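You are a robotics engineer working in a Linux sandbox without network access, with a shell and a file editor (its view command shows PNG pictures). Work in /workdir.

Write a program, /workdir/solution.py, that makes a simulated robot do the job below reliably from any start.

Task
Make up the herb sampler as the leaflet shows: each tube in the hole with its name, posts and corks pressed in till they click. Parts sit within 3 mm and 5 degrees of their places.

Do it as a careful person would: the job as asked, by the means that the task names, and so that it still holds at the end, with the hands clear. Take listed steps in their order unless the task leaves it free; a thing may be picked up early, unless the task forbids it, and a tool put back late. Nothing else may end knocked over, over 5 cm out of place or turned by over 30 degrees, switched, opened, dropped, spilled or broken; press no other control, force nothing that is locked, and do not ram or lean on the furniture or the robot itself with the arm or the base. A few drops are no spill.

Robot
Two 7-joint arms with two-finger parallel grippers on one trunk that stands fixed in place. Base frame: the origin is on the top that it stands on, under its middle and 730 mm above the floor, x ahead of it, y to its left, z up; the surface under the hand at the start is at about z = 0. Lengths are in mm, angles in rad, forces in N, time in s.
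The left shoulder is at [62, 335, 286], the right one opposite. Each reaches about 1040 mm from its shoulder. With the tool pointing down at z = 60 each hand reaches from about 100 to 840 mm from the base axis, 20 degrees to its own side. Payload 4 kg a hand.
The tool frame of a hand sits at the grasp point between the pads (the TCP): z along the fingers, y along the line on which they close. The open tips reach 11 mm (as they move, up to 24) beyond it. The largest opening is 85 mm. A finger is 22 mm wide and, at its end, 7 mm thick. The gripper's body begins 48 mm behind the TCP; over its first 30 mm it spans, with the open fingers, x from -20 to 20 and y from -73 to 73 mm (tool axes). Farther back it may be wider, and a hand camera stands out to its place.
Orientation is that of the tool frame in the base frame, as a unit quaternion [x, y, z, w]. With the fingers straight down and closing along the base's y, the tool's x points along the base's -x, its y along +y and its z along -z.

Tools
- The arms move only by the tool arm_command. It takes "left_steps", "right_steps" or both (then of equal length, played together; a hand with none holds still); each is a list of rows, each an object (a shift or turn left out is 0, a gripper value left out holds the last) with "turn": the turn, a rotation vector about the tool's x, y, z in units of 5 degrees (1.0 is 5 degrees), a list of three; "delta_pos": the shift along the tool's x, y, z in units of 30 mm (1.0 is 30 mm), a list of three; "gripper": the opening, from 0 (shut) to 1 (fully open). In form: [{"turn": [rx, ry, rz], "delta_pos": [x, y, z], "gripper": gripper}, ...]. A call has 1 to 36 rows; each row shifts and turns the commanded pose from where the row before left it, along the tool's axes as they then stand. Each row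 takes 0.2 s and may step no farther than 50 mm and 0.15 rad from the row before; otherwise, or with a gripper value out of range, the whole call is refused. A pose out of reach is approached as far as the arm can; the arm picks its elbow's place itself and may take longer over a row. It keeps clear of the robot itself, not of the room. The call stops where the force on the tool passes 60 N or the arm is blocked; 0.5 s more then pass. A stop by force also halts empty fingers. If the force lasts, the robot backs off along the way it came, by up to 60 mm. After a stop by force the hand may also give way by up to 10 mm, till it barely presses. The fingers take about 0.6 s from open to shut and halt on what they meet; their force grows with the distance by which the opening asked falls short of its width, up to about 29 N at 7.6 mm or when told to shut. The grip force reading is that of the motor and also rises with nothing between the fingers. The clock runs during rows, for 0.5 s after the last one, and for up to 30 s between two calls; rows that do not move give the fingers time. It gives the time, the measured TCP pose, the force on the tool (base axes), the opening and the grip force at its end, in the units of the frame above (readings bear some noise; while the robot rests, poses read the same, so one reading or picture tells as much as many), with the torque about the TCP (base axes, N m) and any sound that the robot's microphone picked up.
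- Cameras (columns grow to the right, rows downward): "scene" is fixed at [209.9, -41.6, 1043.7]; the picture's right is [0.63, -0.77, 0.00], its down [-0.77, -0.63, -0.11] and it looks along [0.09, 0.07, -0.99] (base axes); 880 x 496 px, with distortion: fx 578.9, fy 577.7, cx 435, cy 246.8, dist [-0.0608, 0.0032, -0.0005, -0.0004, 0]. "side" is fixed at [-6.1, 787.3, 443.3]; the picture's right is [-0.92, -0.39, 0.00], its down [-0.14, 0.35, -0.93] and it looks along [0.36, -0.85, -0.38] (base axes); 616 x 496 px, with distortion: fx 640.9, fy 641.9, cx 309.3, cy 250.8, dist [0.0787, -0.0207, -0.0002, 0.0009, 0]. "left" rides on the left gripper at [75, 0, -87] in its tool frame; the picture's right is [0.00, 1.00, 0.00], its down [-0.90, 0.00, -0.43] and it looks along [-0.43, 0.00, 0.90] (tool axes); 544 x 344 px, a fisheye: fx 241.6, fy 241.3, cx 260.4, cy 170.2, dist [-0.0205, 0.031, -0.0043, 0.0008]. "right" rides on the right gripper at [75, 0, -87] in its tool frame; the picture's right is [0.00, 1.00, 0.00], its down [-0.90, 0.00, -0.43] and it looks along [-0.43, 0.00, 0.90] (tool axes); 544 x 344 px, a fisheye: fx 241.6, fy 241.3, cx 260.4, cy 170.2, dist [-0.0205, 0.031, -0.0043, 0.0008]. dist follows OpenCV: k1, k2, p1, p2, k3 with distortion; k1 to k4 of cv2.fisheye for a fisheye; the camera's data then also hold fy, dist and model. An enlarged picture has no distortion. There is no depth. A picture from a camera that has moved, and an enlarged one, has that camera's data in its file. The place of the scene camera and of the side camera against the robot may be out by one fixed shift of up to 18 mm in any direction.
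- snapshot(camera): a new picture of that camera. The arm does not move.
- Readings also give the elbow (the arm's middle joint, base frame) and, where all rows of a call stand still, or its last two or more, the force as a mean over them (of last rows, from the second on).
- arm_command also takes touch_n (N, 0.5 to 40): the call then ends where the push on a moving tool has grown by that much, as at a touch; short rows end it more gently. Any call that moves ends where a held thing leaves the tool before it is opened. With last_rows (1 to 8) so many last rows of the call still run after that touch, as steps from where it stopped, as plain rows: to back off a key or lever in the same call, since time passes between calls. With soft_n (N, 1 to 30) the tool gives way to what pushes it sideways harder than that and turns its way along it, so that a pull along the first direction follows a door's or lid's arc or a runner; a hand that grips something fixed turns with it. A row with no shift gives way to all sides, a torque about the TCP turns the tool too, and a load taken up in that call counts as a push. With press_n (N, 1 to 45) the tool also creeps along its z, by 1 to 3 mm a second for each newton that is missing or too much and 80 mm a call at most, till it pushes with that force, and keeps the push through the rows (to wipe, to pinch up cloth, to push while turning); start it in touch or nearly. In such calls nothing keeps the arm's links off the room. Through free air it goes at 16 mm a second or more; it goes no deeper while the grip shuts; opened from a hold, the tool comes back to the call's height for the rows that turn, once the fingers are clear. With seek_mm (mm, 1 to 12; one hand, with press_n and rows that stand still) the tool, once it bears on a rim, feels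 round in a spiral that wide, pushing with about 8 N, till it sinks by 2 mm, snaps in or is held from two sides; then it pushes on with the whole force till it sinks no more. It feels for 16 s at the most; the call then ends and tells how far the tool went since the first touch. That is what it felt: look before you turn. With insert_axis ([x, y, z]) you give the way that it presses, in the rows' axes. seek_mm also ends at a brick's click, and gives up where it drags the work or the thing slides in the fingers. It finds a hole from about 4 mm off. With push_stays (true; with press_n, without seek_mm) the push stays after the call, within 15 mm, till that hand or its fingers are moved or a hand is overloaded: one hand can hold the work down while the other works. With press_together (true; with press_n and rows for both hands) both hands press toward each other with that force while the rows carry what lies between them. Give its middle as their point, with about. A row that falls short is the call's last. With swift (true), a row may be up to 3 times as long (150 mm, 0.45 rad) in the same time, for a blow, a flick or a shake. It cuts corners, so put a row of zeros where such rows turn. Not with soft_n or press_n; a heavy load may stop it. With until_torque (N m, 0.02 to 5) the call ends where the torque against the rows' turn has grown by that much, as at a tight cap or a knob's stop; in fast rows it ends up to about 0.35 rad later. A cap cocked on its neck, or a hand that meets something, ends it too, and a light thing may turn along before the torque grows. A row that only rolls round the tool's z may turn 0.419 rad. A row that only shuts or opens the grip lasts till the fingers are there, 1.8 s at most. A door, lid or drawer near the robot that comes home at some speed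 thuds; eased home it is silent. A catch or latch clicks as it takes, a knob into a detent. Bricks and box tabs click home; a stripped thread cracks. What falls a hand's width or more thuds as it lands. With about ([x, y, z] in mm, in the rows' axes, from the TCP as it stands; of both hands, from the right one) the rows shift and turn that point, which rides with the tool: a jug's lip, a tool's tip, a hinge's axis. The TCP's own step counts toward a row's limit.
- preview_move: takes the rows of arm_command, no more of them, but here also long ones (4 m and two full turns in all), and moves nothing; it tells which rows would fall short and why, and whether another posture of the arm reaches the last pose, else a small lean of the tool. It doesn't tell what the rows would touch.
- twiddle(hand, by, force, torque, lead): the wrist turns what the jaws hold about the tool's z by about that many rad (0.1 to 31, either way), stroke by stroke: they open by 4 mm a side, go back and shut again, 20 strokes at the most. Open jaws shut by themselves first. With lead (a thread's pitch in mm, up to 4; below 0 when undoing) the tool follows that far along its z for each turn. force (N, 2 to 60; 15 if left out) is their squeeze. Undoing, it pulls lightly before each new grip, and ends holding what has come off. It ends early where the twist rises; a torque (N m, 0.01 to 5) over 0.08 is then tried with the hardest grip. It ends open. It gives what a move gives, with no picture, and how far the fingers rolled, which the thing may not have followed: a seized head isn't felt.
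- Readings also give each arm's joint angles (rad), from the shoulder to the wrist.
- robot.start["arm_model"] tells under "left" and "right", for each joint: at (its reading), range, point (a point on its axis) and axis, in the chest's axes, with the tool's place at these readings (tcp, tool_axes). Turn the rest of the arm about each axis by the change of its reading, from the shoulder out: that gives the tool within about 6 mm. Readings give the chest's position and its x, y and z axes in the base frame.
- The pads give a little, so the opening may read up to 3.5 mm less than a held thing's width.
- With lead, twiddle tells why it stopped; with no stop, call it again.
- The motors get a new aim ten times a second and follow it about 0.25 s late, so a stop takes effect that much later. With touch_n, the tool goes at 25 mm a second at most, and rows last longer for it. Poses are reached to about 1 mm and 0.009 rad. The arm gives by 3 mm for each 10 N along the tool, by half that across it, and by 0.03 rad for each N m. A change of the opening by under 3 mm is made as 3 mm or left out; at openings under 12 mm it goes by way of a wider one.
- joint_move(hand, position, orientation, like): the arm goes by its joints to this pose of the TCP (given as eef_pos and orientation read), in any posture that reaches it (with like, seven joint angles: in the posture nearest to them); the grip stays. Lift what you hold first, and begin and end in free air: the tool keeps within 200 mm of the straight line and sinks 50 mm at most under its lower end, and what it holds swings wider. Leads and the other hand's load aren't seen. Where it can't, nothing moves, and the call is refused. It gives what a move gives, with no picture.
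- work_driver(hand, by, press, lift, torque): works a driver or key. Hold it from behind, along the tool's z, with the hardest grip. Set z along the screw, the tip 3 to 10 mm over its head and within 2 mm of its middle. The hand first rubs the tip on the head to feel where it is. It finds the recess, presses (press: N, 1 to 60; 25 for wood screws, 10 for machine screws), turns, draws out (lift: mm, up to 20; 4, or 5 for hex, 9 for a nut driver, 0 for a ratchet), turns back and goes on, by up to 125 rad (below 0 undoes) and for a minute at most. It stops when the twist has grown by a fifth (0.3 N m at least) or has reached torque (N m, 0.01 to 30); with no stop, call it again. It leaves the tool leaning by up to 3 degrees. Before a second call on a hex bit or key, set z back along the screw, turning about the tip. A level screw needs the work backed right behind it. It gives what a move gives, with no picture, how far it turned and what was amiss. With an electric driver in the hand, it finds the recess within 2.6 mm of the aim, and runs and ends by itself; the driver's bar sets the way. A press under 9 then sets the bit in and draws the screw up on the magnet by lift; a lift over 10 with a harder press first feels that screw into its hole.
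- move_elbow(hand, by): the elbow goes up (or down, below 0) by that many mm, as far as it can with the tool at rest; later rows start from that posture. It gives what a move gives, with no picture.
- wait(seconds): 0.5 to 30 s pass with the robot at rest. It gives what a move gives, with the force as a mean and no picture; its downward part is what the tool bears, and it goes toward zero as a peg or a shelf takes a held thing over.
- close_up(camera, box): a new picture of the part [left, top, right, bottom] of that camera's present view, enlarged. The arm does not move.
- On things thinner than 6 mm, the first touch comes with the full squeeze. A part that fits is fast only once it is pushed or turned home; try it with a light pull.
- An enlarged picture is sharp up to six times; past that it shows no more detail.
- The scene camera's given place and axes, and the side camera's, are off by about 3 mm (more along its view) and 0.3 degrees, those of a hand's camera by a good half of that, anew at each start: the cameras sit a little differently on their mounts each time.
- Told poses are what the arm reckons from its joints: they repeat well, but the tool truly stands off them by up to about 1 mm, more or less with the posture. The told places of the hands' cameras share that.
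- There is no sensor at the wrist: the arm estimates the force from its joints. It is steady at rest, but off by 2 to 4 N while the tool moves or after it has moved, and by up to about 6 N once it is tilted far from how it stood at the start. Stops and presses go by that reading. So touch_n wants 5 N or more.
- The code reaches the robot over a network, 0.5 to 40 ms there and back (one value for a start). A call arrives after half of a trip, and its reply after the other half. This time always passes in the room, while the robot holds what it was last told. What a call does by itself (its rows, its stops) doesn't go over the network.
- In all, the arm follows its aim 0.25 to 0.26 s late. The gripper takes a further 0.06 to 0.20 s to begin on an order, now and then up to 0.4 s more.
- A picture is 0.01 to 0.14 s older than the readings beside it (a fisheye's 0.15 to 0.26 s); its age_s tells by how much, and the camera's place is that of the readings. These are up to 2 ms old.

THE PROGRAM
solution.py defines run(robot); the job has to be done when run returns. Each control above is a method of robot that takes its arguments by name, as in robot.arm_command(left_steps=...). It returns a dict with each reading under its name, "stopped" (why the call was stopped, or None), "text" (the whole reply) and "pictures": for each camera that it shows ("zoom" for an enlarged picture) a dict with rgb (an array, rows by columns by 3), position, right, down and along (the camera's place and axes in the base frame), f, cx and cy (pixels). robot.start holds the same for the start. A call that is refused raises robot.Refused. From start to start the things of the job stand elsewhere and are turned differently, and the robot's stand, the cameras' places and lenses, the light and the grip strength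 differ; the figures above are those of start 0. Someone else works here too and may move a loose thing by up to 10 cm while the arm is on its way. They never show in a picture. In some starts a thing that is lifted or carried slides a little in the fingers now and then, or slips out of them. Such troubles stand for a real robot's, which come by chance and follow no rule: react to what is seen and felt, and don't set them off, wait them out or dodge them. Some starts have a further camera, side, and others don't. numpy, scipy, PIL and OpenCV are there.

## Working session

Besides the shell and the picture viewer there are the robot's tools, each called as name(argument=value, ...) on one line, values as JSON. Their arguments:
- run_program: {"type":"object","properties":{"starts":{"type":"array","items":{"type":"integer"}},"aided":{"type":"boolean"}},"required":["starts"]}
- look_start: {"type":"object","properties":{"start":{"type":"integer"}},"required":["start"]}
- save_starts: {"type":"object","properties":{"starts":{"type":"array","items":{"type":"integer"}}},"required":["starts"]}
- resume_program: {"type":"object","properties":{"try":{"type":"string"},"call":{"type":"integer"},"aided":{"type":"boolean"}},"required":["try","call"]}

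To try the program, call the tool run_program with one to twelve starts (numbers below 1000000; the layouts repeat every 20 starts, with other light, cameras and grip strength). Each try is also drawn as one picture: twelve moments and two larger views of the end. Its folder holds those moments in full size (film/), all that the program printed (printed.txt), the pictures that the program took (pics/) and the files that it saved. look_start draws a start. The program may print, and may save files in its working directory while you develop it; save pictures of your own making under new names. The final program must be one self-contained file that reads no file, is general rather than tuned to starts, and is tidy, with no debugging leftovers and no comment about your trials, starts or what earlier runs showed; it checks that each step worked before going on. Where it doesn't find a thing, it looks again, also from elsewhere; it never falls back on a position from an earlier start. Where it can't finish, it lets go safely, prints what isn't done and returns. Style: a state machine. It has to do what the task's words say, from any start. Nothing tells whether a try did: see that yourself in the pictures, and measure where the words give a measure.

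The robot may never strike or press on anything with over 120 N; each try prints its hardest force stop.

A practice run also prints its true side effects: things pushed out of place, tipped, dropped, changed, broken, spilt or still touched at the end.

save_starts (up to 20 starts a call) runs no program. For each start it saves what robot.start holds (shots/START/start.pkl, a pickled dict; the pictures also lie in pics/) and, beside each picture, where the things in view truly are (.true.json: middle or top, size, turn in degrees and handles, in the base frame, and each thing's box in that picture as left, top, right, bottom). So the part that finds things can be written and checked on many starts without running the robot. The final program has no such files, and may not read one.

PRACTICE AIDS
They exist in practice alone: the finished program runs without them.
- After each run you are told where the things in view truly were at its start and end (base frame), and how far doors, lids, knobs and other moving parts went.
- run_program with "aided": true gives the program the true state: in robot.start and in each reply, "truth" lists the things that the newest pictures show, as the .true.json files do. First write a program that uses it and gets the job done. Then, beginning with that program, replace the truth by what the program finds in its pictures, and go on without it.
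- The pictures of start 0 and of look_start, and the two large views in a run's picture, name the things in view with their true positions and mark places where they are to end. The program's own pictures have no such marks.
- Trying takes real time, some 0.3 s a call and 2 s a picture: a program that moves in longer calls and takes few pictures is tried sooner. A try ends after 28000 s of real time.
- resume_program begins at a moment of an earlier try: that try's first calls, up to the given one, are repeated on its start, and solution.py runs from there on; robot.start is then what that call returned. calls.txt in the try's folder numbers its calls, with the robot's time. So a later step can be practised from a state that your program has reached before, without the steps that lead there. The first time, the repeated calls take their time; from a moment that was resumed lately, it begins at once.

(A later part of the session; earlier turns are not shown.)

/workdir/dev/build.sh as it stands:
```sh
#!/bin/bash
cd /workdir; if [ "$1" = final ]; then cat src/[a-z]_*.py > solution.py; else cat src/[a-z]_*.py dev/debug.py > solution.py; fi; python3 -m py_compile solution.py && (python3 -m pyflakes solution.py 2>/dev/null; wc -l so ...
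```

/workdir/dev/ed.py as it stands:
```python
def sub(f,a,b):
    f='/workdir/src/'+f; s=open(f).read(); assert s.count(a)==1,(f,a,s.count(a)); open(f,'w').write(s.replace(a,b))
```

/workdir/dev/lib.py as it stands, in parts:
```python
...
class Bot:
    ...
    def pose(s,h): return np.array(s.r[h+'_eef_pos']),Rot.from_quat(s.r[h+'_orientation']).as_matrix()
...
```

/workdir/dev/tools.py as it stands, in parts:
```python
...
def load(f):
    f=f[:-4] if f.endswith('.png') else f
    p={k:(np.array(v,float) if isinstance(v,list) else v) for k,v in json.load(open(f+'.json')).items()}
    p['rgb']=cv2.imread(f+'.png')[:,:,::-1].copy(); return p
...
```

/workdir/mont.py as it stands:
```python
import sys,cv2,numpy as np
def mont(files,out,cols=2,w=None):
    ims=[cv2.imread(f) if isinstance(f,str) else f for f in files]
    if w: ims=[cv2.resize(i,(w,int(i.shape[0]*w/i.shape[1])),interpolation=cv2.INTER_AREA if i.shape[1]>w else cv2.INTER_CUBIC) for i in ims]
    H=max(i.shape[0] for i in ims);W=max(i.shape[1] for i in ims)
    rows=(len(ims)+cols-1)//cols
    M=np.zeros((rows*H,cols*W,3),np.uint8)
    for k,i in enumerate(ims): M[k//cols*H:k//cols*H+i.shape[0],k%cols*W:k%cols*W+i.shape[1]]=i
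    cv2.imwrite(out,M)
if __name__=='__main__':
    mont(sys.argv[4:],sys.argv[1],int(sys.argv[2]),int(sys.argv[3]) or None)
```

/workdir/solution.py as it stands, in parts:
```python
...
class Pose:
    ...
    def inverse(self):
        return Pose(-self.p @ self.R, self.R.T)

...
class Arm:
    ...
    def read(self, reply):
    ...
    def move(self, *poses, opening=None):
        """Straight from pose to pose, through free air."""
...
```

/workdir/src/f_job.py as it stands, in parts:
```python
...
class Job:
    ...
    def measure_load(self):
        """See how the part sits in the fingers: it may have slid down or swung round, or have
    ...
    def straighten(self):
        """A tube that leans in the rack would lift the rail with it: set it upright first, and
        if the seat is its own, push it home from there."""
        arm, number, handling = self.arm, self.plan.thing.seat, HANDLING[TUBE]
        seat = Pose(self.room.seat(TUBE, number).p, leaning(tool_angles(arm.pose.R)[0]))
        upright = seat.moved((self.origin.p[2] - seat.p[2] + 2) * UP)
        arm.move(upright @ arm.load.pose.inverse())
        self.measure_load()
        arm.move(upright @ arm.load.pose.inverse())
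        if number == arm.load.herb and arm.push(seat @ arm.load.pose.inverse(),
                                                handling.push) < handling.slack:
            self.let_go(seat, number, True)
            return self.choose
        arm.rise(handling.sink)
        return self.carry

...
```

run_program(starts=[834,838,823,839])

```text
start 834: the program ran to its end; ended at 704 s after 656 calls; force stops 0; side effects: none; picture: runs/056_start834/film.png
truly, at the start (base frame, mm): rack rail middle [390.0, 40.0, 16.0], turned -90.0 degrees; mint tube middle [330.0, 240.0, 68.0], turned -120.0 degrees; camomile tube middle [260.0, 360.0, 68.0], turned -105.0 degrees; hibiscus tube middle [330.0, 300.0, 68.0], turned -90.0 degrees; lavender tube middle [260.0, 300.0, 68.0], turned -75.0 degrees; marigold tube middle [260.0, 240.0, 68.0], turned -60.0 degrees; rack post middle [341.0, -59.0, 19.0], turned 153.0 degrees; rack post middle [363.0, -200.0, 19.0], turned 157.0 degrees; cork stopper middle [409.0, -293.0, 23.0], turned 25.0 degrees; cork stopper middle [338.0, -300.0, 23.0], turned -108.0 degrees; cork stopper middle [273.0, -237.0, 23.0], turned -75.0 degrees; cork stopper middle [448.0, -1.0, 23.0], turned -65.0 degrees; cork stopper middle [286.0, -160.0, 23.0], turned -166.0 degrees; herb sampler leaflet middle [606.0, -15.0, 133.0], turned -94.0 degrees; sampler board middle [330.0, 40.0, 19.0], turned -90.0 degrees; rack base middle [270.0, 40.0, 21.0], turned -90.0 degrees
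truly, at the end (base frame, mm): rack rail middle [271.0, 41.0, 86.0], turned -90.0 degrees; mint tube middle [271.0, 125.0, 78.0], turned -135.0 degrees; camomile tube middle [270.0, 82.0, 78.0], turned 151.0 degrees; hibiscus tube middle [271.0, 40.0, 78.0], turned -120.0 degrees; lavender tube middle [271.0, -2.0, 78.0], turned -150.0 degrees; marigold tube middle [270.0, -44.0, 78.0], turned 15.0 degrees; rack post middle [271.0, 158.0, 56.0], turned -23.0 degrees; rack post middle [270.0, -78.0, 56.0], turned -4.0 degrees; cork stopper middle [270.0, -44.0, 136.0], turned 86.0 degrees; cork stopper middle [271.0, 40.0, 136.0], turned 161.0 degrees; cork stopper middle [271.0, 125.0, 136.0], turned -166.0 degrees; cork stopper middle [271.0, -2.0, 136.0], turned -124.0 degrees; cork stopper middle [270.0, 82.0, 136.0], turned 133.0 degrees
68 INJECT {'k': 3, 'yaw': 61.56287471768799, 'swap': False}
379 INJECT lean 1

start 838: the program ran to its end; ended at 778 s after 685 calls; force stops 0; side effects: none; picture: runs/056_start838/film.png
truly, at the start (base frame, mm): rack rail middle [412.0, 258.0, 16.0], turned 97.0 degrees; mint tube middle [330.0, 290.0, 68.0], turned -120.0 degrees; camomile tube middle [260.0, 410.0, 68.0], turned -105.0 degrees; hibiscus tube middle [330.0, 350.0, 68.0], turned -90.0 degrees; lavender tube middle [260.0, 350.0, 68.0], turned -75.0 degrees; marigold tube middle [260.0, 290.0, 68.0], turned -60.0 degrees; rack post middle [366.0, -2.0, 19.0], turned 133.0 degrees; rack post middle [439.0, -253.0, 19.0], turned -156.0 degrees; cork stopper middle [399.0, -146.0, 23.0], turned -172.0 degrees; cork stopper middle [255.0, -170.0, 23.0], turned -90.0 degrees; cork stopper middle [288.0, -226.0, 23.0], turned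 134.0 degrees; cork stopper middle [440.0, -85.0, 23.0], turned 40.0 degrees; cork stopper middle [302.0, -102.0, 23.0], turned -85.0 degrees; herb sampler leaflet middle [629.0, 38.0, 133.0], turned -90.0 degrees; sampler board middle [330.0, 90.0, 19.0], turned -90.0 degrees; rack base middle [270.0, 90.0, 21.0], turned -90.0 degrees
truly, at the end (base frame, mm): rack rail middle [270.0, 93.0, 86.0], turned 90.0 degrees; mint tube middle [271.0, 176.0, 78.0], turned -150.0 degrees; camomile tube middle [270.0, 135.0, 78.0], turned 149.0 degrees; hibiscus tube middle [271.0, 92.0, 78.0], turned -120.0 degrees; lavender tube middle [270.0, 51.0, 78.0], turned -171.0 degrees; marigold tube middle [270.0, 9.0, 78.0], turned -60.0 degrees; rack post middle [271.0, 210.0, 56.0], turned 12.0 degrees; rack post middle [270.0, -26.0, 56.0], turned 77.0 degrees; cork stopper middle [271.0, 92.0, 136.0], turned 23.0 degrees; cork stopper middle [270.0, 135.0, 136.0], turned 151.0 degrees; cork stopper middle [271.0, 176.0, 136.0], turned 29.0 degrees; cork stopper middle [270.0, 9.0, 136.0], turned 71.0 degrees; cork stopper middle [270.0, 51.0, 136.0], turned 124.0 degrees
62 INJECT {'k': 4, 'yaw': 273.11630365521955, 'swap': False}
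439 INJECT lean 3

start 823: the program ran to its end; ended at 785 s after 694 calls; force stops 0; side effects: none; picture: runs/056_start823/film.png
truly, at the start (base frame, mm): rack rail middle [434.0, 176.0, 16.0], turned -93.0 degrees; mint tube middle [330.0, 290.0, 68.0], turned -120.0 degrees; camomile tube middle [260.0, 410.0, 68.0], turned -105.0 degrees; hibiscus tube middle [330.0, 350.0, 68.0], turned -90.0 degrees; lavender tube middle [260.0, 350.0, 68.0], turned -75.0 degrees; marigold tube middle [260.0, 290.0, 68.0], turned -60.0 degrees; rack post middle [347.0, -64.0, 19.0], turned -127.0 degrees; rack post middle [396.0, -227.0, 19.0], turned -173.0 degrees; cork stopper middle [271.0, -76.0, 23.0], turned 16.0 degrees; cork stopper middle [322.0, -203.0, 23.0], turned -142.0 degrees; cork stopper middle [373.0, -136.0, 23.0], turned 45.0 degrees; cork stopper middle [468.0, 5.0, 14.0], turned 88.0 degrees; cork stopper middle [439.0, -250.0, 23.0], turned 73.0 degrees; herb sampler leaflet middle [608.0, 164.0, 133.0], turned -84.0 degrees; sampler board middle [330.0, 90.0, 19.0], turned -90.0 degrees; rack base middle [270.0, 90.0, 21.0], turned -90.0 degrees
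truly, at the end (base frame, mm): rack rail middle [271.0, 90.0, 86.0], turned -91.0 degrees; mint tube middle [272.0, 174.0, 78.0], turned -134.0 degrees; camomile tube middle [271.0, 132.0, 78.0], turned 149.0 degrees; hibiscus tube middle [271.0, 90.0, 78.0], turned -135.0 degrees; lavender tube middle [270.0, 48.0, 78.0], turned -166.0 degrees; marigold tube middle [269.0, 6.0, 78.0], turned -45.0 degrees; rack post middle [269.0, -28.0, 56.0], turned -29.0 degrees; rack post middle [272.0, 208.0, 56.0], turned -33.0 degrees; cork stopper middle [271.0, 132.0, 136.0], turned 45.0 degrees; cork stopper middle [270.0, 48.0, 136.0], turned 127.0 degrees; cork stopper middle [271.0, 90.0, 136.0], turned -107.0 degrees; cork stopper middle [272.0, 174.0, 136.0], turned -27.0 degrees; cork stopper middle [269.0, 6.0, 136.0], turned 14.0 degrees; herb sampler leaflet middle [608.0, 164.0, 133.0], turned -84.0 degrees
66 INJECT {'k': 1, 'yaw': 31.79095531265849, 'swap': False}
313 INJECT lean 0

start 839: the program ran to its end; ended at 928 s after 816 calls; force stops 0; side effects: none; picture: runs/056_start839/film.png
truly, at the start (base frame, mm): rack rail middle [390.0, 40.0, 16.0], turned -90.0 degrees; mint tube middle [330.0, 240.0, 68.0], turned -120.0 degrees; camomile tube middle [260.0, 360.0, 68.0], turned -105.0 degrees; hibiscus tube middle [330.0, 300.0, 68.0], turned -90.0 degrees; lavender tube middle [260.0, 300.0, 68.0], turned -75.0 degrees; marigold tube middle [260.0, 240.0, 68.0], turned -60.0 degrees; rack post middle [312.0, -129.0, 19.0], turned 143.0 degrees; rack post middle [428.0, -313.0, 19.0], turned 164.0 degrees; cork stopper middle [356.0, -293.0, 23.0], turned -72.0 degrees; cork stopper middle [425.0, -259.0, 23.0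], turned 180.0 degrees; cork stopper middle [271.0, -316.0, 23.0], turned -115.0 degrees; cork stopper middle [471.0, -80.0, 13.0], turned 94.0 degrees; cork stopper middle [332.0, -184.0, 23.0], turned -131.0 degrees; herb sampler leaflet middle [593.0, 93.0, 133.0], turned -91.0 degrees; sampler board middle [330.0, 40.0, 19.0], turned -90.0 degrees; rack base middle [270.0, 40.0, 21.0], turned -90.0 degrees
truly, at the end (base frame, mm): rack rail middle [271.0, 39.0, 86.0], turned -90.0 degrees; mint tube middle [271.0, 124.0, 78.0], turned -150.0 degrees; camomile tube middle [271.0, 81.0, 78.0], turned 150.0 degrees; hibiscus tube middle [271.0, 39.0, 78.0], turned -120.0 degrees; lavender tube middle [271.0, -3.0, 78.0], turned -150.0 degrees; marigold tube middle [270.0, -45.0, 78.0], turned 15.0 degrees; rack post middle [271.0, 157.0, 56.0], turned -48.0 degrees; rack post middle [270.0, -79.0, 56.0], turned 132.0 degrees; cork stopper middle [271.0, -3.0, 136.0], turned -180.0 degrees; cork stopper middle [270.0, -45.0, 136.0], turned -106.0 degrees; cork stopper middle [271.0, 81.0, 136.0], turned 155.0 degrees; cork stopper middle [271.0, 124.0, 136.0], turned -109.0 degrees; cork stopper middle [271.0, 39.0, 136.0], turned 123.0 degrees
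68 INJECT {'k': 1, 'yaw': 252.73845900696338, 'swap': False}
399 INJECT lean 2
625 grasp: the fingers did not get hold of the cork
```

```bash
cd /workdir; for s in 834 838 823 839; do echo == $s; grep -A3 "^INJECT lean" runs/056_start$s/log.txt | head -1; grep -B3 "^INJECT lean" runs/056_start$s/log.txt | head -3; grep -E "seat [0-9] tube" runs/056_start$s/log.txt | head -12; grep -B8 -A8 STRAIGHTEN runs/056_start$s/log.txt | cut -c1-140; done
```

```text
== 834
INJECT lean 1
    feel 8N from [ 0.6   0.81 81.45] to [ 0.7  -0.09  5.35] TOUCH
       F [-1.1, 0.2, 2.7]
    feel 6N from [ 0.  0. 12.] to [-0.3  0.   2. ] TOUCH
    seat 0 tube ('0.72', np.True_, None, array([0., 0., 0.]))
    seat 1 tube ('0.76', np.False_, None, array([ 1.2, -0.7, 10.9]))
    seat 2 tube ('0.71', np.True_, None, array([0., 0., 0.]))
    seat 3 tube ('0.73', np.True_, None, array([0., 0., 0.]))
    seat 4 tube ('0.77', np.True_, None, array([0., 0., 0.]))
    seat 0 tube ('0.74', np.True_, None, array([0., 0., 0.]))
    seat 1 tube ('0.75', np.True_, None, array([0., 0., 0.]))
    seat 2 tube ('0.71', np.True_, None, array([0., 0., 0.]))
    seat 3 tube ('0.73', np.True_, None, array([0., 0., 0.]))
    seat 4 tube ('0.77', np.True_, None, array([0., 0., 0.]))
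    seat 0 tube ('0.68', np.True_, None, array([0., 0., 0.]))
    seat 1 tube ('0.70', np.True_, None, array([0., 0., 0.]))
426 t466 c38 CHOOSE
    plan 0.4 left [272.6  75.8 138.3] (-255,-15) open 39 tube [271.3  80.9  88.8] tilt 4.1 az -38 sc 0.76 herb 1
426 t466 c39 APPROACH
    seen tube [270.4  80.7  89. ] tilt 4.4 az -42 sc 0.55 moved [-0.8 -0.2  0.1] [40.  6. 40. 40. 20.]
    plan 0.2 left [271.9  75.3 138.4] (-255,-15) open 39 tube [270.4  80.7  89. ] tilt 4.4 az -42 sc 0.55 herb 1
431 t471 c39 GRASP
       F [-1.7, 1.8, 0.7]
    feel 10N from [ 3.13 -8.14 30.89] to [-0.37  0.36 -0.81] 
436 t476 c39 STRAIGHTEN
    load w24.8 [-0.09  0.69  0.21] [-0.1 -0.2  0. ] sc 0.46 
       F [-0.9, -0.1, 1.5]
    feel 8N from [-0.48 -0.65 19.99] to [-0.08  0.15  6.09] TOUCH
443 t484 c40 CHOOSE
443 t484 c40 INSPECT
    seat 0 rail ('0.83', True, None, array([0., 0., 0.]))
    seat 0 tube ('0.74', np.True_, None, array([0., 0., 0.]))
    seat 1 tube ('0.75', np.True_, None, array([0., 0., 0.]))
== 838
INJECT lean 3
    feel 8N from [ 0.75 -0.5  81.09] to [-0.15 -1.    6.49] TOUCH
       F [-0.8, 0.7, 3.4]
    feel 6N from [ 0.  0. 12.] to [0.7 0.  1.7] 
    seat 0 tube ('0.69', np.True_, None, array([0., 0., 0.]))
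    seat 1 tube ('0.72', np.True_, None, array([0., 0., 0.]))
    seat 2 tube ('0.69', np.True_, None, array([0., 0., 0.]))
    seat 3 tube ('0.72', np.False_, None, array([-0. ,  0.2, 11.3]))
    seat 4 tube ('0.79', np.True_, None, array([0., 0., 0.]))
    seat 0 tube ('0.68', np.True_, None, array([0., 0., 0.]))
    seat 1 tube ('0.72', np.True_, None, array([0., 0., 0.]))
    seat 2 tube ('0.69', np.True_, None, array([0., 0., 0.]))
    seat 3 tube ('0.74', np.True_, None, array([0., 0., 0.]))
    seat 4 tube ('0.79', np.True_, None, array([0., 0., 0.]))
    seat 0 tube ('0.62', np.True_, None, array([0., 0., 0.]))
    seat 1 tube ('0.66', np.True_, None, array([0., 0., 0.]))
460 t535 c54 CHOOSE
    plan 0.3 left [270.   50.8 139.2] (-255,0) open 39 tube [270.4  49.6  89.3] tilt 4.5 az 170 sc 0.72 herb 3
460 t535 c54 APPROACH
    seen tube [269.9  49.4  89.1] tilt 5.3 az 172 sc 0.54 moved [-0.5 -0.2 -0.2] [40. 40. 40. 30. 40.]
    plan 0.2 left [269.5  50.7 139. ] (-255,0) open 39 tube [269.9  49.4  89.1] tilt 5.3 az 172 sc 0.54 herb 3
465 t540 c55 GRASP
       F [0.1, -0.5, -1.0]
    feel 10N from [-0.3  -0.36 32.41] to [-0.3  -0.06 -0.09] 
470 t546 c55 STRAIGHTEN
    load w24.7 [-0.35 -0.51  0.16] [ 0.2 -0.9 -0. ] sc 0.44 
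       F [0.4, 0.0, 0.0]
    feel 8N from [ 0.26 -0.61 19.66] to [-0.24  0.09  5.96] TOUCH
477 t554 c55 CHOOSE
477 t554 c55 INSPECT
    seat 0 rail ('0.80', True, None, array([0., 0., 0.]))
    seat 0 tube ('0.68', np.True_, None, array([0., 0., 0.]))
    seat 1 tube ('0.72', np.True_, None, array([0., 0., 0.]))
== 823
INJECT lean 0
    feel 8N from [-0.05 -0.25 81.85] to [-0.55 -0.45  6.25] TOUCH
       F [-1.6, -0.4, 5.5]
    feel 6N from [ 0.  0. 12.] to [1.2 0.2 0.9] 
    seat 0 tube ('0.70', np.False_, None, array([ 1.2, -1.3, 11.6]))
    seat 1 tube ('0.75', np.True_, None, array([0., 0., 0.]))
    seat 2 tube ('0.71', np.True_, None, array([0., 0., 0.]))
    seat 3 tube ('0.72', np.True_, None, array([0., 0., 0.]))
    seat 4 tube ('0.79', np.True_, None, array([0., 0., 0.]))
    seat 0 tube ('0.71', np.True_, None, array([0., 0., 0.]))
    seat 1 tube ('0.76', np.True_, None, array([0., 0., 0.]))
    seat 2 tube ('0.71', np.True_, None, array([0., 0., 0.]))
    seat 3 tube ('0.73', np.True_, None, array([0., 0., 0.]))
    seat 4 tube ('0.79', np.True_, None, array([0., 0., 0.]))
    seat 0 tube ('0.66', np.True_, None, array([0., 0., 0.]))
    seat 1 tube ('0.71', np.True_, None, array([0., 0., 0.]))
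407 t465 c32 CHOOSE
    plan 1.1 left [273.8 166.7 138.9] (-255,-15) open 39 tube [272.2 172.7  89.5] tilt 4.7 az -71 sc 0.70 herb 0
407 t465 c33 APPROACH
    seen tube [271.2 173.   88.7] tilt 4.8 az -74 sc 0.58 moved [-1.   0.3 -0.9] [20. 40. 40. 40. 40.]
    plan 0.9 left [272.8 166.9 138. ] (-255,-15) open 39 tube [271.2 173.   88.7] tilt 4.8 az -74 sc 0.58 herb 0
412 t470 c34 GRASP
       F [-0.8, 0.5, 1.0]
    feel 10N from [ 2.1  -7.22 31.36] to [ 0.1  -0.42 -0.44] 
418 t476 c34 STRAIGHTEN
    load w24.8 [-0.01  0.64  0.15] [ 0. -0. -0.] sc 0.46 
       F [-1.8, 0.0, 2.2]
    feel 8N from [-0.17  0.52 18.87] to [-0.47 -0.18  5.97] TOUCH
425 t484 c34 CHOOSE
425 t484 c34 INSPECT
    seat 0 rail ('0.84', True, None, array([0., 0., 0.]))
    seat 0 tube ('0.71', np.True_, None, array([0., 0., 0.]))
    seat 1 tube ('0.76', np.True_, None, array([0., 0., 0.]))
== 839
INJECT lean 2
    feel 8N from [ 0.23  0.06 80.9 ] to [ 0.83 -0.84  6.3 ] TOUCH
       F [0.0, -0.6, 2.5]
    feel 6N from [ 0.  0. 12.] to [0.3 0.1 1.1] TOUCH
    seat 0 tube ('0.72', np.True_, None, array([0., 0., 0.]))
    seat 1 tube ('0.73', np.True_, None, array([0., 0., 0.]))
    seat 2 tube ('0.71', np.False_, None, array([ 0.2,  0.5, 11.3]))
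    seat 3 tube ('0.71', np.True_, None, array([0., 0., 0.]))
    seat 4 tube ('0.77', np.True_, None, array([0., 0., 0.]))
    seat 0 tube ('0.69', np.True_, None, array([0., 0., 0.]))
    seat 1 tube ('0.73', np.True_, None, array([0., 0., 0.]))
    seat 2 tube ('0.71', np.True_, None, array([0., 0., 0.]))
    seat 3 tube ('0.73', np.True_, None, array([0., 0., 0.]))
    seat 4 tube ('0.78', np.True_, None, array([0., 0., 0.]))
    seat 0 tube ('0.64', np.True_, None, array([0., 0., 0.]))
    seat 1 tube ('0.67', np.True_, None, array([0., 0., 0.]))
509 t608 c45 CHOOSE
    plan 0.3 left [270.1  40.9 139.1] (-255,0) open 39 tube [270.5  39.2  89.3] tilt 3.0 az 135 sc 0.71 herb 2
509 t608 c46 APPROACH
    seen tube [270.1  38.9  89. ] tilt 3.5 az 144 sc 0.51 moved [-0.4 -0.3 -0.3] [40. 40.  2. 40. 22.]
    plan 0.1 left [269.7  40.7 138.9] (-255,0) open 39 tube [270.1  38.9  89. ] tilt 3.5 az 144 sc 0.51 herb 2
514 t613 c47 GRASP
       F [0.7, -1.4, 2.2]
    feel 10N from [-0.96  0.25 32.24] to [ 0.24 -0.45  0.04] 
519 t619 c47 STRAIGHTEN
    load w24.8 [-0.07  0.35 -0.26] [ 0.2 -0.  -0. ] sc 0.47 
       F [2.2, -1.9, 1.4]
    feel 8N from [ 0.06  0.39 19.09] to [-0.54 -0.61  6.29] TOUCH
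526 t626 c47 CHOOSE
526 t626 c47 INSPECT
    seat 0 rail ('0.84', True, None, array([0., 0., 0.]))
    seat 0 tube ('0.69', np.True_, None, array([0., 0., 0.]))
    seat 1 tube ('0.73', np.True_, None, array([0., 0., 0.]))
```

```bash
cd /workdir; dev/build.sh; echo "LEAN=False; SWAP=True" >> solution.py; cat dev/inject2.py >> solution.py; python3 -m py_compile solution.py
```

```text
2151 solution.py
```

run_program(starts=[826,830])

```text
start 826: the program ran to its end; ended at 869 s after 792 calls; force stops 0; side effects: none; picture: runs/057_start826/film.png
truly, at the start (base frame, mm): rack rail middle [417.0, 187.0, 16.0], turned 80.0 degrees; mint tube middle [330.0, 240.0, 68.0], turned -120.0 degrees; camomile tube middle [260.0, 360.0, 68.0], turned -105.0 degrees; hibiscus tube middle [330.0, 300.0, 68.0], turned -90.0 degrees; lavender tube middle [260.0, 300.0, 68.0], turned -75.0 degrees; marigold tube middle [260.0, 240.0, 68.0], turned -60.0 degrees; rack post middle [393.0, -98.0, 19.0], turned -125.0 degrees; rack post middle [272.0, -126.0, 19.0], turned -133.0 degrees; cork stopper middle [408.0, -266.0, 23.0], turned -8.0 degrees; cork stopper middle [393.0, -331.0, 13.0], turned -160.0 degrees; cork stopper middle [286.0, -266.0, 23.0], turned 100.0 degrees; cork stopper middle [436.0, -22.0, 23.0], turned -130.0 degrees; cork stopper middle [280.0, -381.0, 13.0], turned -177.0 degrees; herb sampler leaflet middle [587.0, -30.0, 133.0], turned -90.0 degrees; rack base middle [270.0, 40.0, 21.0], turned -90.0 degrees; sampler board middle [330.0, 40.0, 19.0], turned -90.0 degrees
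truly, at the end (base frame, mm): rack rail middle [270.0, 43.0, 86.0], turned 90.0 degrees; mint tube middle [270.0, 127.0, 78.0], turned -122.0 degrees; camomile tube middle [269.0, 85.0, 78.0], turned 151.0 degrees; hibiscus tube middle [269.0, 43.0, 78.0], turned -149.0 degrees; lavender tube middle [270.0, 0.0, 78.0], turned -164.0 degrees; marigold tube middle [270.0, -41.0, 78.0], turned 46.0 degrees; rack post middle [269.0, 161.0, 56.0], turned 3.0 degrees; rack post middle [270.0, -75.0, 56.0], turned 124.0 degrees; cork stopper middle [270.0, -41.0, 136.0], turned 97.0 degrees; cork stopper middle [269.0, 43.0, 136.0], turned 95.0 degrees; cork stopper middle [269.0, 85.0, 136.0], turned 10.0 degrees; cork stopper middle [270.0, 0.0, 136.0], turned 170.0 degrees; cork stopper middle [270.0, 127.0, 136.0], turned 64.0 degrees
65 INJECT {'k': 0, 'yaw': 45.87621728777252, 'swap': [np.int64(3), np.int64(0)]}
115 approach: the post is not where it was

start 830: the program ran to its end; ended at 879 s after 838 calls; force stops 0; side effects: none; picture: runs/057_start830/film.png
truly, at the start (base frame, mm): rack rail middle [390.0, 40.0, 16.0], turned -90.0 degrees; mint tube middle [330.0, 240.0, 68.0], turned -120.0 degrees; camomile tube middle [260.0, 360.0, 68.0], turned -105.0 degrees; hibiscus tube middle [330.0, 300.0, 68.0], turned -90.0 degrees; lavender tube middle [260.0, 300.0, 68.0], turned -75.0 degrees; marigold tube middle [260.0, 240.0, 68.0], turned -60.0 degrees; rack post middle [339.0, 33.0, 19.0], turned -142.0 degrees; rack post middle [310.0, -237.0, 19.0], turned 131.0 degrees; cork stopper middle [310.0, -309.0, 23.0], turned -130.0 degrees; cork stopper middle [265.0, -149.0, 23.0], turned 118.0 degrees; cork stopper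 middle [255.0, -280.0, 23.0], turned -90.0 degrees; cork stopper middle [335.0, -157.0, 23.0], turned 38.0 degrees; cork stopper middle [402.0, -334.0, 13.0], turned -176.0 degrees; herb sampler leaflet middle [602.0, -8.0, 133.0], turned -89.0 degrees; sampler board middle [330.0, 40.0, 19.0], turned -90.0 degrees; rack base middle [270.0, 40.0, 21.0], turned -90.0 degrees
truly, at the end (base frame, mm): rack rail middle [269.0, 46.0, 86.0], turned -90.0 degrees; mint tube middle [269.0, 130.0, 78.0], turned -159.0 degrees; camomile tube middle [269.0, 88.0, 78.0], turned 147.0 degrees; hibiscus tube middle [269.0, 46.0, 78.0], turned 89.0 degrees; lavender tube middle [269.0, 4.0, 78.0], turned -150.0 degrees; marigold tube middle [268.0, -38.0, 78.0], turned -76.0 degrees; rack post middle [268.0, -72.0, 56.0], turned -32.0 degrees; rack post middle [269.0, 164.0, 56.0], turned -71.0 degrees; cork stopper middle [269.0, 4.0, 136.0], turned 155.0 degrees; cork stopper middle [269.0, 46.0, 136.0], turned -4.0 degrees; cork stopper middle [269.0, 88.0, 136.0], turned -177.0 degrees; cork stopper middle [269.0, -38.0, 136.0], turned 52.0 degrees; cork stopper middle [269.0, 130.0, 136.0], turned -48.0 degrees
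67 INJECT {'k': 1, 'yaw': 65.79562382780871, 'swap': [np.int64(2), np.int64(4)]}
```

```bash
cd /workdir; grep -E "^    rack|INSERT|PRESS|STRAIGHTEN|fix|placing|feel (8|10|24|26)N.*TOUCH" runs/057_start830/log.txt | cut -c1-140 | head -90
```

```text
    fix [array([ 3.75, -0.01, -0.63]), array([-1.38,  0.74,  0.56])] base [268.8  39.5  21. ] tilt 0.0 az -90 sc 0.85 board [329.8  39.4   5
    placing 2.6 seat 1 [282.4 -92.   61.8] (-225,-52)
90 t92 c13 INSERT
    rack [-0.09  0.75  0.  ] 0.08 deg sc 0.84
    feel 10N from [ 0.09 -0.29 21.84] to [-0.01 -0.29  9.44] TOUCH
98 t101 c13 PRESS
    feel 24N from [-0.99 -0.58 21.05] to [ 0.61  1.12 13.85] TOUCH
    placing 1.8 seat 0 [276.9 143.7  73. ] (-240,-45)
130 t144 c14 INSERT
    rack [ 1.19 -0.61  0.  ] 0.16 deg sc 0.91
    feel 10N from [-0.07  0.31 20.85] to [0.33 0.01 8.65] TOUCH
138 t153 c14 PRESS
    feel 24N from [-0.48 -0.38 22.15] to [ 0.32 -0.98 13.85] TOUCH
    placing 0.1 seat 0 [269.9  40.3 104.5] (90,-0)
166 t182 c15 INSERT
    rack [ 0.15 -0.08  0.  ] 0.03 deg sc 0.85
    feel 8N from [-0.36  0.59 20.81] to [ 0.44 -0.11  6.61] TOUCH
    placing 0.2 seat 0 [272.3 120.8 127.5] (-240,-15)
    placing 0.1 seat 0 [272.1 120.7 134.2] (-240,-15)
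202 t216 c18 INSERT
    rack [-0.03 -0.15  0.  ] 0.07 deg sc 0.84
    feel 8N from [-0.47 -0.26 81.56] to [-0.47 -0.06  6.06] TOUCH
    placing 0.3 seat 4 [271.9 -42.1 127.3] (-135,-15)
227 t246 c20 INSERT
    rack [ 0.17 -0.    0.  ] 0.03 deg sc 0.85
    feel 8N from [-0.23 -0.11 81.81] to [-0.93 -0.51 16.41] TOUCH
    placing 0.1 seat 4 [271.9 -42.  127.8] (-135,-15)
239 t261 c20 INSERT
    rack [-0.59 -0.36  0.  ] 0.17 deg sc 0.85
    feel 8N from [ 0.03 -0.18 82.27] to [ 0.53 -0.68  8.27] TOUCH
    placing 0.2 seat 2 [271.7  37.5 127.2] (-225,-15)
264 t291 c22 INSERT
    rack [-0.33 -0.4   0.  ] 0.14 deg sc 0.83
    feel 8N from [ 0.24 -0.18 81.29] to [-0.46 -0.18  5.99] TOUCH
    placing 0.2 seat 1 [269.6  77.6 127.4] (90,-15)
289 t321 c23 INSERT
    rack [-0.06 -0.08  0.  ] 0.01 deg sc 0.86
    feel 8N from [-0.32  0.24 81.46] to [0.18 0.04 5.26] TOUCH
    placing 0.6 seat 3 [269.   -5.6 127.5] (90,-15)
314 t351 c24 INSERT
    rack [0.61 0.03 0.  ] 0.04 deg sc 0.88
    feel 8N from [ 0.29  0.31 80.61] to [ 0.69 -0.59  6.21] TOUCH
349 t387 c27 STRAIGHTEN
    placing 1.1 seat None [379.8  19.  117.4] (-240,-0)
374 t408 c28 STRAIGHTEN
    placing 2.6 seat 2 [270.1  23.2 124.3] (-90,28)
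    placing 1.5 seat None [375.4 102.6 101.5] (-120,29)
    placing 1.4 seat 2 [266.8  30.8 139.3] (-105,30)
398 t432 c30 INSERT
    rack [-1.66  3.85  0.  ] 0.07 deg sc 0.83
    feel 8N from [-0.8  -0.75 81.41] to [-0.3  -1.15 81.21] TOUCH
    placing 1.2 seat 2 [265.2  34.7 140.4] (-105,30)
410 t440 c30 INSERT
    rack [0.02 0.91 0.  ] 0.01 deg sc 0.79
    feel 8N from [-0.22 -0.48 81.16] to [-0.32 -0.58 81.06] TOUCH
    feel 8N from [ 0.98 -0.18 81.76] to [ 1.18 -0.58 81.56] TOUCH
    feel 8N from [-0.32 -0.28 81.46] to [-0.32 -0.48 81.36] TOUCH
    feel 8N from [ 0.08 -0.48 81.26] to [ 0.08 -0.78 81.16] TOUCH
    feel 8N from [ 0.48  0.02 81.86] to [ 0.78 -0.18 81.46] TOUCH
    placing 1.2 seat 2 [265.   36.  140.5] (-105,30)
438 t462 c31 INSERT
    rack [0.16 1.09 0.  ] 0.01 deg sc 0.81
    feel 8N from [ 0.61  0.14 81.13] to [ 0.61  0.04 80.73] TOUCH
    feel 8N from [ 0.61  0.04 80.93] to [ 0.51 -0.36 80.53] TOUCH
    feel 8N from [-0.59 -0.56 80.83] to [-0.09 -0.66 80.63] TOUCH
    feel 8N from [-0.09 -0.16 80.63] to [-0.19 -1.26 80.33] TOUCH
    feel 8N from [ 0.11 -0.26 81.23] to [-0.09 -0.76 80.43] TOUCH
    feel 8N from [ 0.21  0.54 80.83] to [ 0.71 -0.36 80.83] TOUCH
    feel 8N from [ 0.81  0.24 80.83] to [ 0.91 -0.16 80.63] TOUCH
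    feel 8N from [ 0.01  0.34 81.33] to [-0.29  0.34 80.73] TOUCH
    feel 8N from [-0.4  -0.86 80.63] to [-0.3  -1.26 80.63] TOUCH
    placing 1.1 seat 2 [265.2  36.9 141.5] (-105,31)
482 t497 c31 INSERT
    rack [-0.17  0.34  0.  ] 0.01 deg sc 0.81
    feel 8N from [ 0.63  0.46 81.12] to [ 0.53 -0.04 80.22] TOUCH
    feel 8N from [-0.37  0.56 81.02] to [-0.17 -0.44 80.22] TOUCH
    feel 8N from [-0.27 -0.34 80.92] to [ 0.13 -0.94 80.12] TOUCH
    feel 8N from [-0.07  0.16 80.42] to [-0.07 -0.14 80.22] TOUCH
    feel 8N from [-0.07  0.06 80.72] to [ 0.53 -1.24 79.72] TOUCH
    feel 8N from [-0.77  0.16 80.32] to [-0.27 -0.64 80.32] TOUCH
    feel 8N from [-0.27 -0.04 80.92] to [-0.17 -0.34 80.42] TOUCH
    feel 8N from [-0.57  0.16 80.82] to [-0.37 -0.64 80.22] TOUCH
    feel 8N from [ 0.73 -0.24 82.22] to [ 0.73 -0.14 80.42] TOUCH
    feel 8N from [ 0.33  0.06 80.92] to [ 0.13 -0.34 80.42] TOUCH
    feel 8N from [-0.27  0.05 81.12] to [ 0.33 -1.75 19.52] TOUCH
    feel 8N from [ 0.13 -0.64 80.92] to [-0.17 -0.94 19.92] TOUCH
    feel 8N from [-0.17  0.55 81.12] to [-0.17  0.45 80.22] TOUCH
    placing 1.4 seat None [374.6 111.9 131.3] (-120,31)
    placing 0.1 seat 2 [268.3  45.6 127.5] (-90,0)
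564 t580 c33 INSERT
```

View /workdir/start0/pics/000_scene.png

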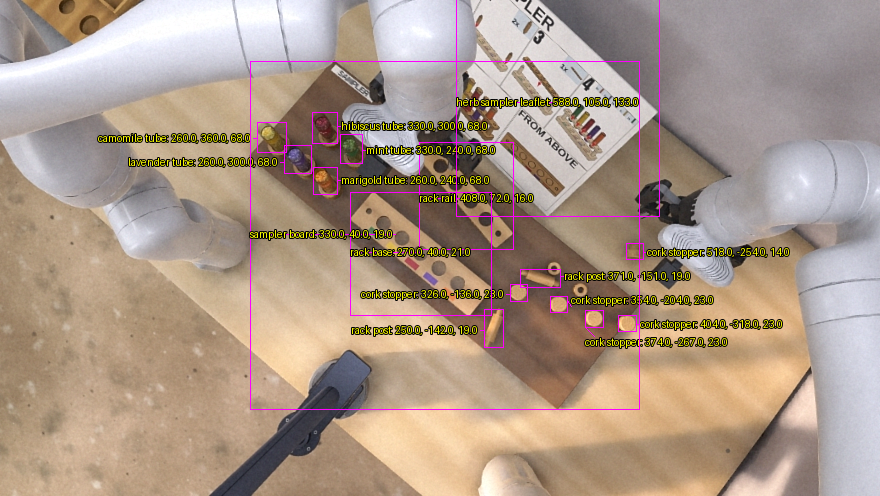

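```bash
cd /workdir; awk '/^3[3-9][0-9] t/{p=1} /^4[3-9][0-9] t/{p=0} p' runs/057_start830/log.txt | cut -c1-150 | head -90; cat dev/vv.sh; ls runs/057_start830/v*.jpg | sed -n 20,70p | xargs -n1 basename | tr '\n' ' '
```

```text
339 t376 c25 CHOOSE
    plan 8.4 left [270.   39.4 127.9] (-240,0) open 39 tube [270.   39.4  78. ] tilt 0.0 az 0 sc 0.80 herb 4
339 t376 c26 APPROACH
    seen tube [269.5  38.6  78.2] tilt 0.0 az 0 sc 0.54 moved [-0.5 -0.8  0.2] [40. 24. 19. 40.  1.]
    plan 8.2 left [269.5  38.6 128.1] (-255,0) open 39 tube [269.5  38.6  78.2] tilt 0.0 az 0 sc 0.54 herb 4
344 t381 c27 GRASP
       F [-3.6, -1.4, 0.6]
    feel 10N from [-0.56  0.07 31.88] to [ 0.54 -0.13  0.18] 
349 t387 c27 STRAIGHTEN
    load w24.8 [-0.1  -0.18 -0.16] [ 0. -0.  0.] sc 0.50 
354 t390 c27 CARRY
    placing 1.1 seat None [379.8  19.  117.4] (-240,-0)
    load w24.8 [-0.14  0.08 -0.02] [-0.1 -0.2 -0. ] sc 0.60 
360 t394 c27 SET_DOWN
       F [-3.7, 0.0, 1.8]
    feel 7N from [-0.33  0.09 12.08] to [-0.33 -0.31  1.38] 
364 t399 c27 CHOOSE
    plan 0.4 left [269.4 -44.6 127.9] (-255,0) open 39 tube [269.4 -44.6  78. ] tilt 0.0 az 0 sc 0.71 herb 2
364 t399 c28 APPROACH
    seen tube [269.4 -45.4  78.3] tilt 0.0 az 0 sc 0.50 moved [ 0.  -0.8  0.3] [40. 40.  3. 40. 17.]
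    plan 0.4 left [269.4 -45.4 128.2] (-255,0) open 39 tube [269.4 -45.4  78.3] tilt 0.0 az 0 sc 0.50 herb 2
369 t403 c28 GRASP
       F [-1.9, -1.4, -0.2]
    feel 10N from [-0.13  0.06 31.72] to [ 0.27  0.06 -0.18] 
374 t408 c28 STRAIGHTEN
    load w24.8 [-7.1  -0.06 -1.15] [ -0.2 -27.6  -0. ] sc 0.65 
379 t413 c29 CARRY
    placing 2.6 seat 2 [270.1  23.2 124.3] (-90,28)
    load w24.5 [ -2.19   0.43 -14.9 ] [ 0.2 -1.1  0.1] sc 0.45 
386 t422 c29 CHOOSE
386 t422 c29 CARRY
    placing 1.5 seat None [375.4 102.6 101.5] (-120,29)
    load w24.5 [-13.58   0.08  23.96] [ 0.2 -1.5  0.1] sc 0.69 
392 t427 c30 CHOOSE
392 t427 c30 CARRY
    placing 1.4 seat 2 [266.8  30.8 139.3] (-105,30)
    load w24.5 [-0.74 -0.05  0.84] [ 0.  -0.2  0. ] sc 0.67 
398 t432 c30 INSERT
    rack [-1.66  3.85  0.  ] 0.07 deg sc 0.83
       F [-1.3, -0.7, 0.9]
    feel 8N from [-0.8  -0.75 81.41] to [-0.3  -1.15 81.21] TOUCH
405 t438 c30 CHOOSE
405 t438 c30 CARRY
    placing 1.2 seat 2 [265.2  34.7 140.4] (-105,30)
    load w24.5 [-0.47  0.26 -0.09] [ 0.  -0.1  0. ] sc 0.69 
410 t440 c30 INSERT
    rack [0.02 0.91 0.  ] 0.01 deg sc 0.79
       F [-3.8, -0.7, 1.4]
    feel 8N from [-0.22 -0.48 81.16] to [-0.32 -0.58 81.06] TOUCH
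       F [-4.3, -2.0, -0.5]
    feel 8N from [ 0.98 -0.18 81.76] to [ 1.18 -0.58 81.56] TOUCH
       F [-3.5, -1.9, -1.0]
    feel 8N from [-0.32 -0.28 81.46] to [-0.32 -0.48 81.36] TOUCH
       F [-2.6, -1.1, -1.0]
    feel 8N from [ 0.08 -0.48 81.26] to [ 0.08 -0.78 81.16] TOUCH
       F [-3.4, -0.8, 0.2]
    feel 8N from [ 0.48  0.02 81.86] to [ 0.78 -0.18 81.46] TOUCH
#!/bin/bash
# montage of the overlay pictures of a run: vv.sh RUN GLOB [cols] [width]
cd /workdir/runs/$1; python3 /workdir/mont.py /workdir/pics/a.png ${3:-4} ${4:-420} $(ls v*.jpg | grep -E "$2" | head -${P:-16})
v020_rack.jpg v021_seen.jpg v022_load.jpg v023_rack.jpg v024_seen.jpg v025_load.jpg v026_rack.jpg v027_seen.jpg v028_load.jpg v029_rack.jpg v030_seat.jpg v031_seat.jpg v032_seat.jpg v033_seat.jpg v034_seat.jpg v035_seat.jpg v036_seen.jpg v037_load.jpg v038_load.jpg v039_seen.jpg v040_load.jpg v041_load.jpg v042_load.jpg v043_load.jpg v044_rack.jpg v045_load.jpg v046_rack.jpg v047_load.jpg v048_rack.jpg v049_load.jpg v050_rack.jpg v051_load.jpg v052_seen.jpg v053_load.jpg v054_rack.jpg v055_seen.jpg v056_load.jpg v057_rack.jpg v058_seat.jpg v059_seat.jpg v060_seat.jpg v061_seat.jpg v062_seat.jpg v063_seat.jpg v064_seen.jpg v065_load.jpg v066_rack.jpg v067_mouth.jpg v068_seen.jpg v069_load.jpg v070_rack.jpg 
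```

```bash
cd /workdir; dev/vv.sh 057_start830 'v0(39|40|41|42|43|44|45|49)' 4 420
```

```text
(no output)
```

View /workdir/pics/a.png

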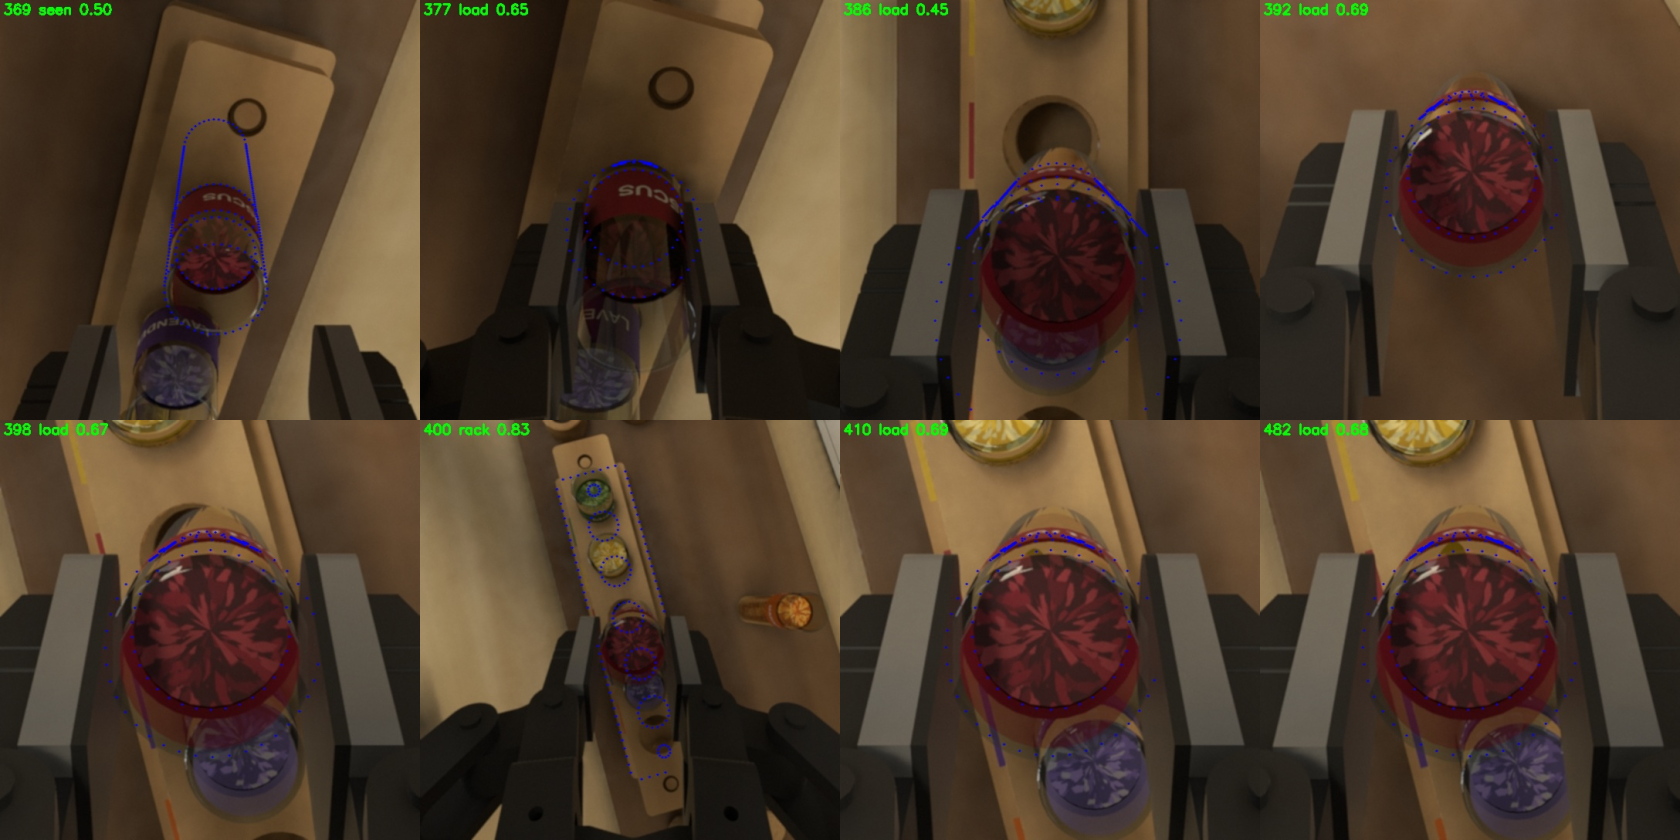

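```bash
cd /workdir; python3 - <<'E'
exec(open('dev/ed.py').read())
sub('f_job.py','''        arm.move(upright @ arm.load.pose.inverse())
        self.measure_load()
        arm.move(upright @ arm.load.pose.inverse())
''','''        arm.move(upright @ arm.load.pose.inverse())
''')
E
awk 'length>100' src/*.py; dev/build.sh final; cp solution.py dev/final_058.py; rm -rf dev/src_058; cp -r src dev/src_058; grep -n -i -E "debug|trial|start [0-9]|run [0-9]|TODO|open\(" solution.py
```

```text
2062 solution.py
```

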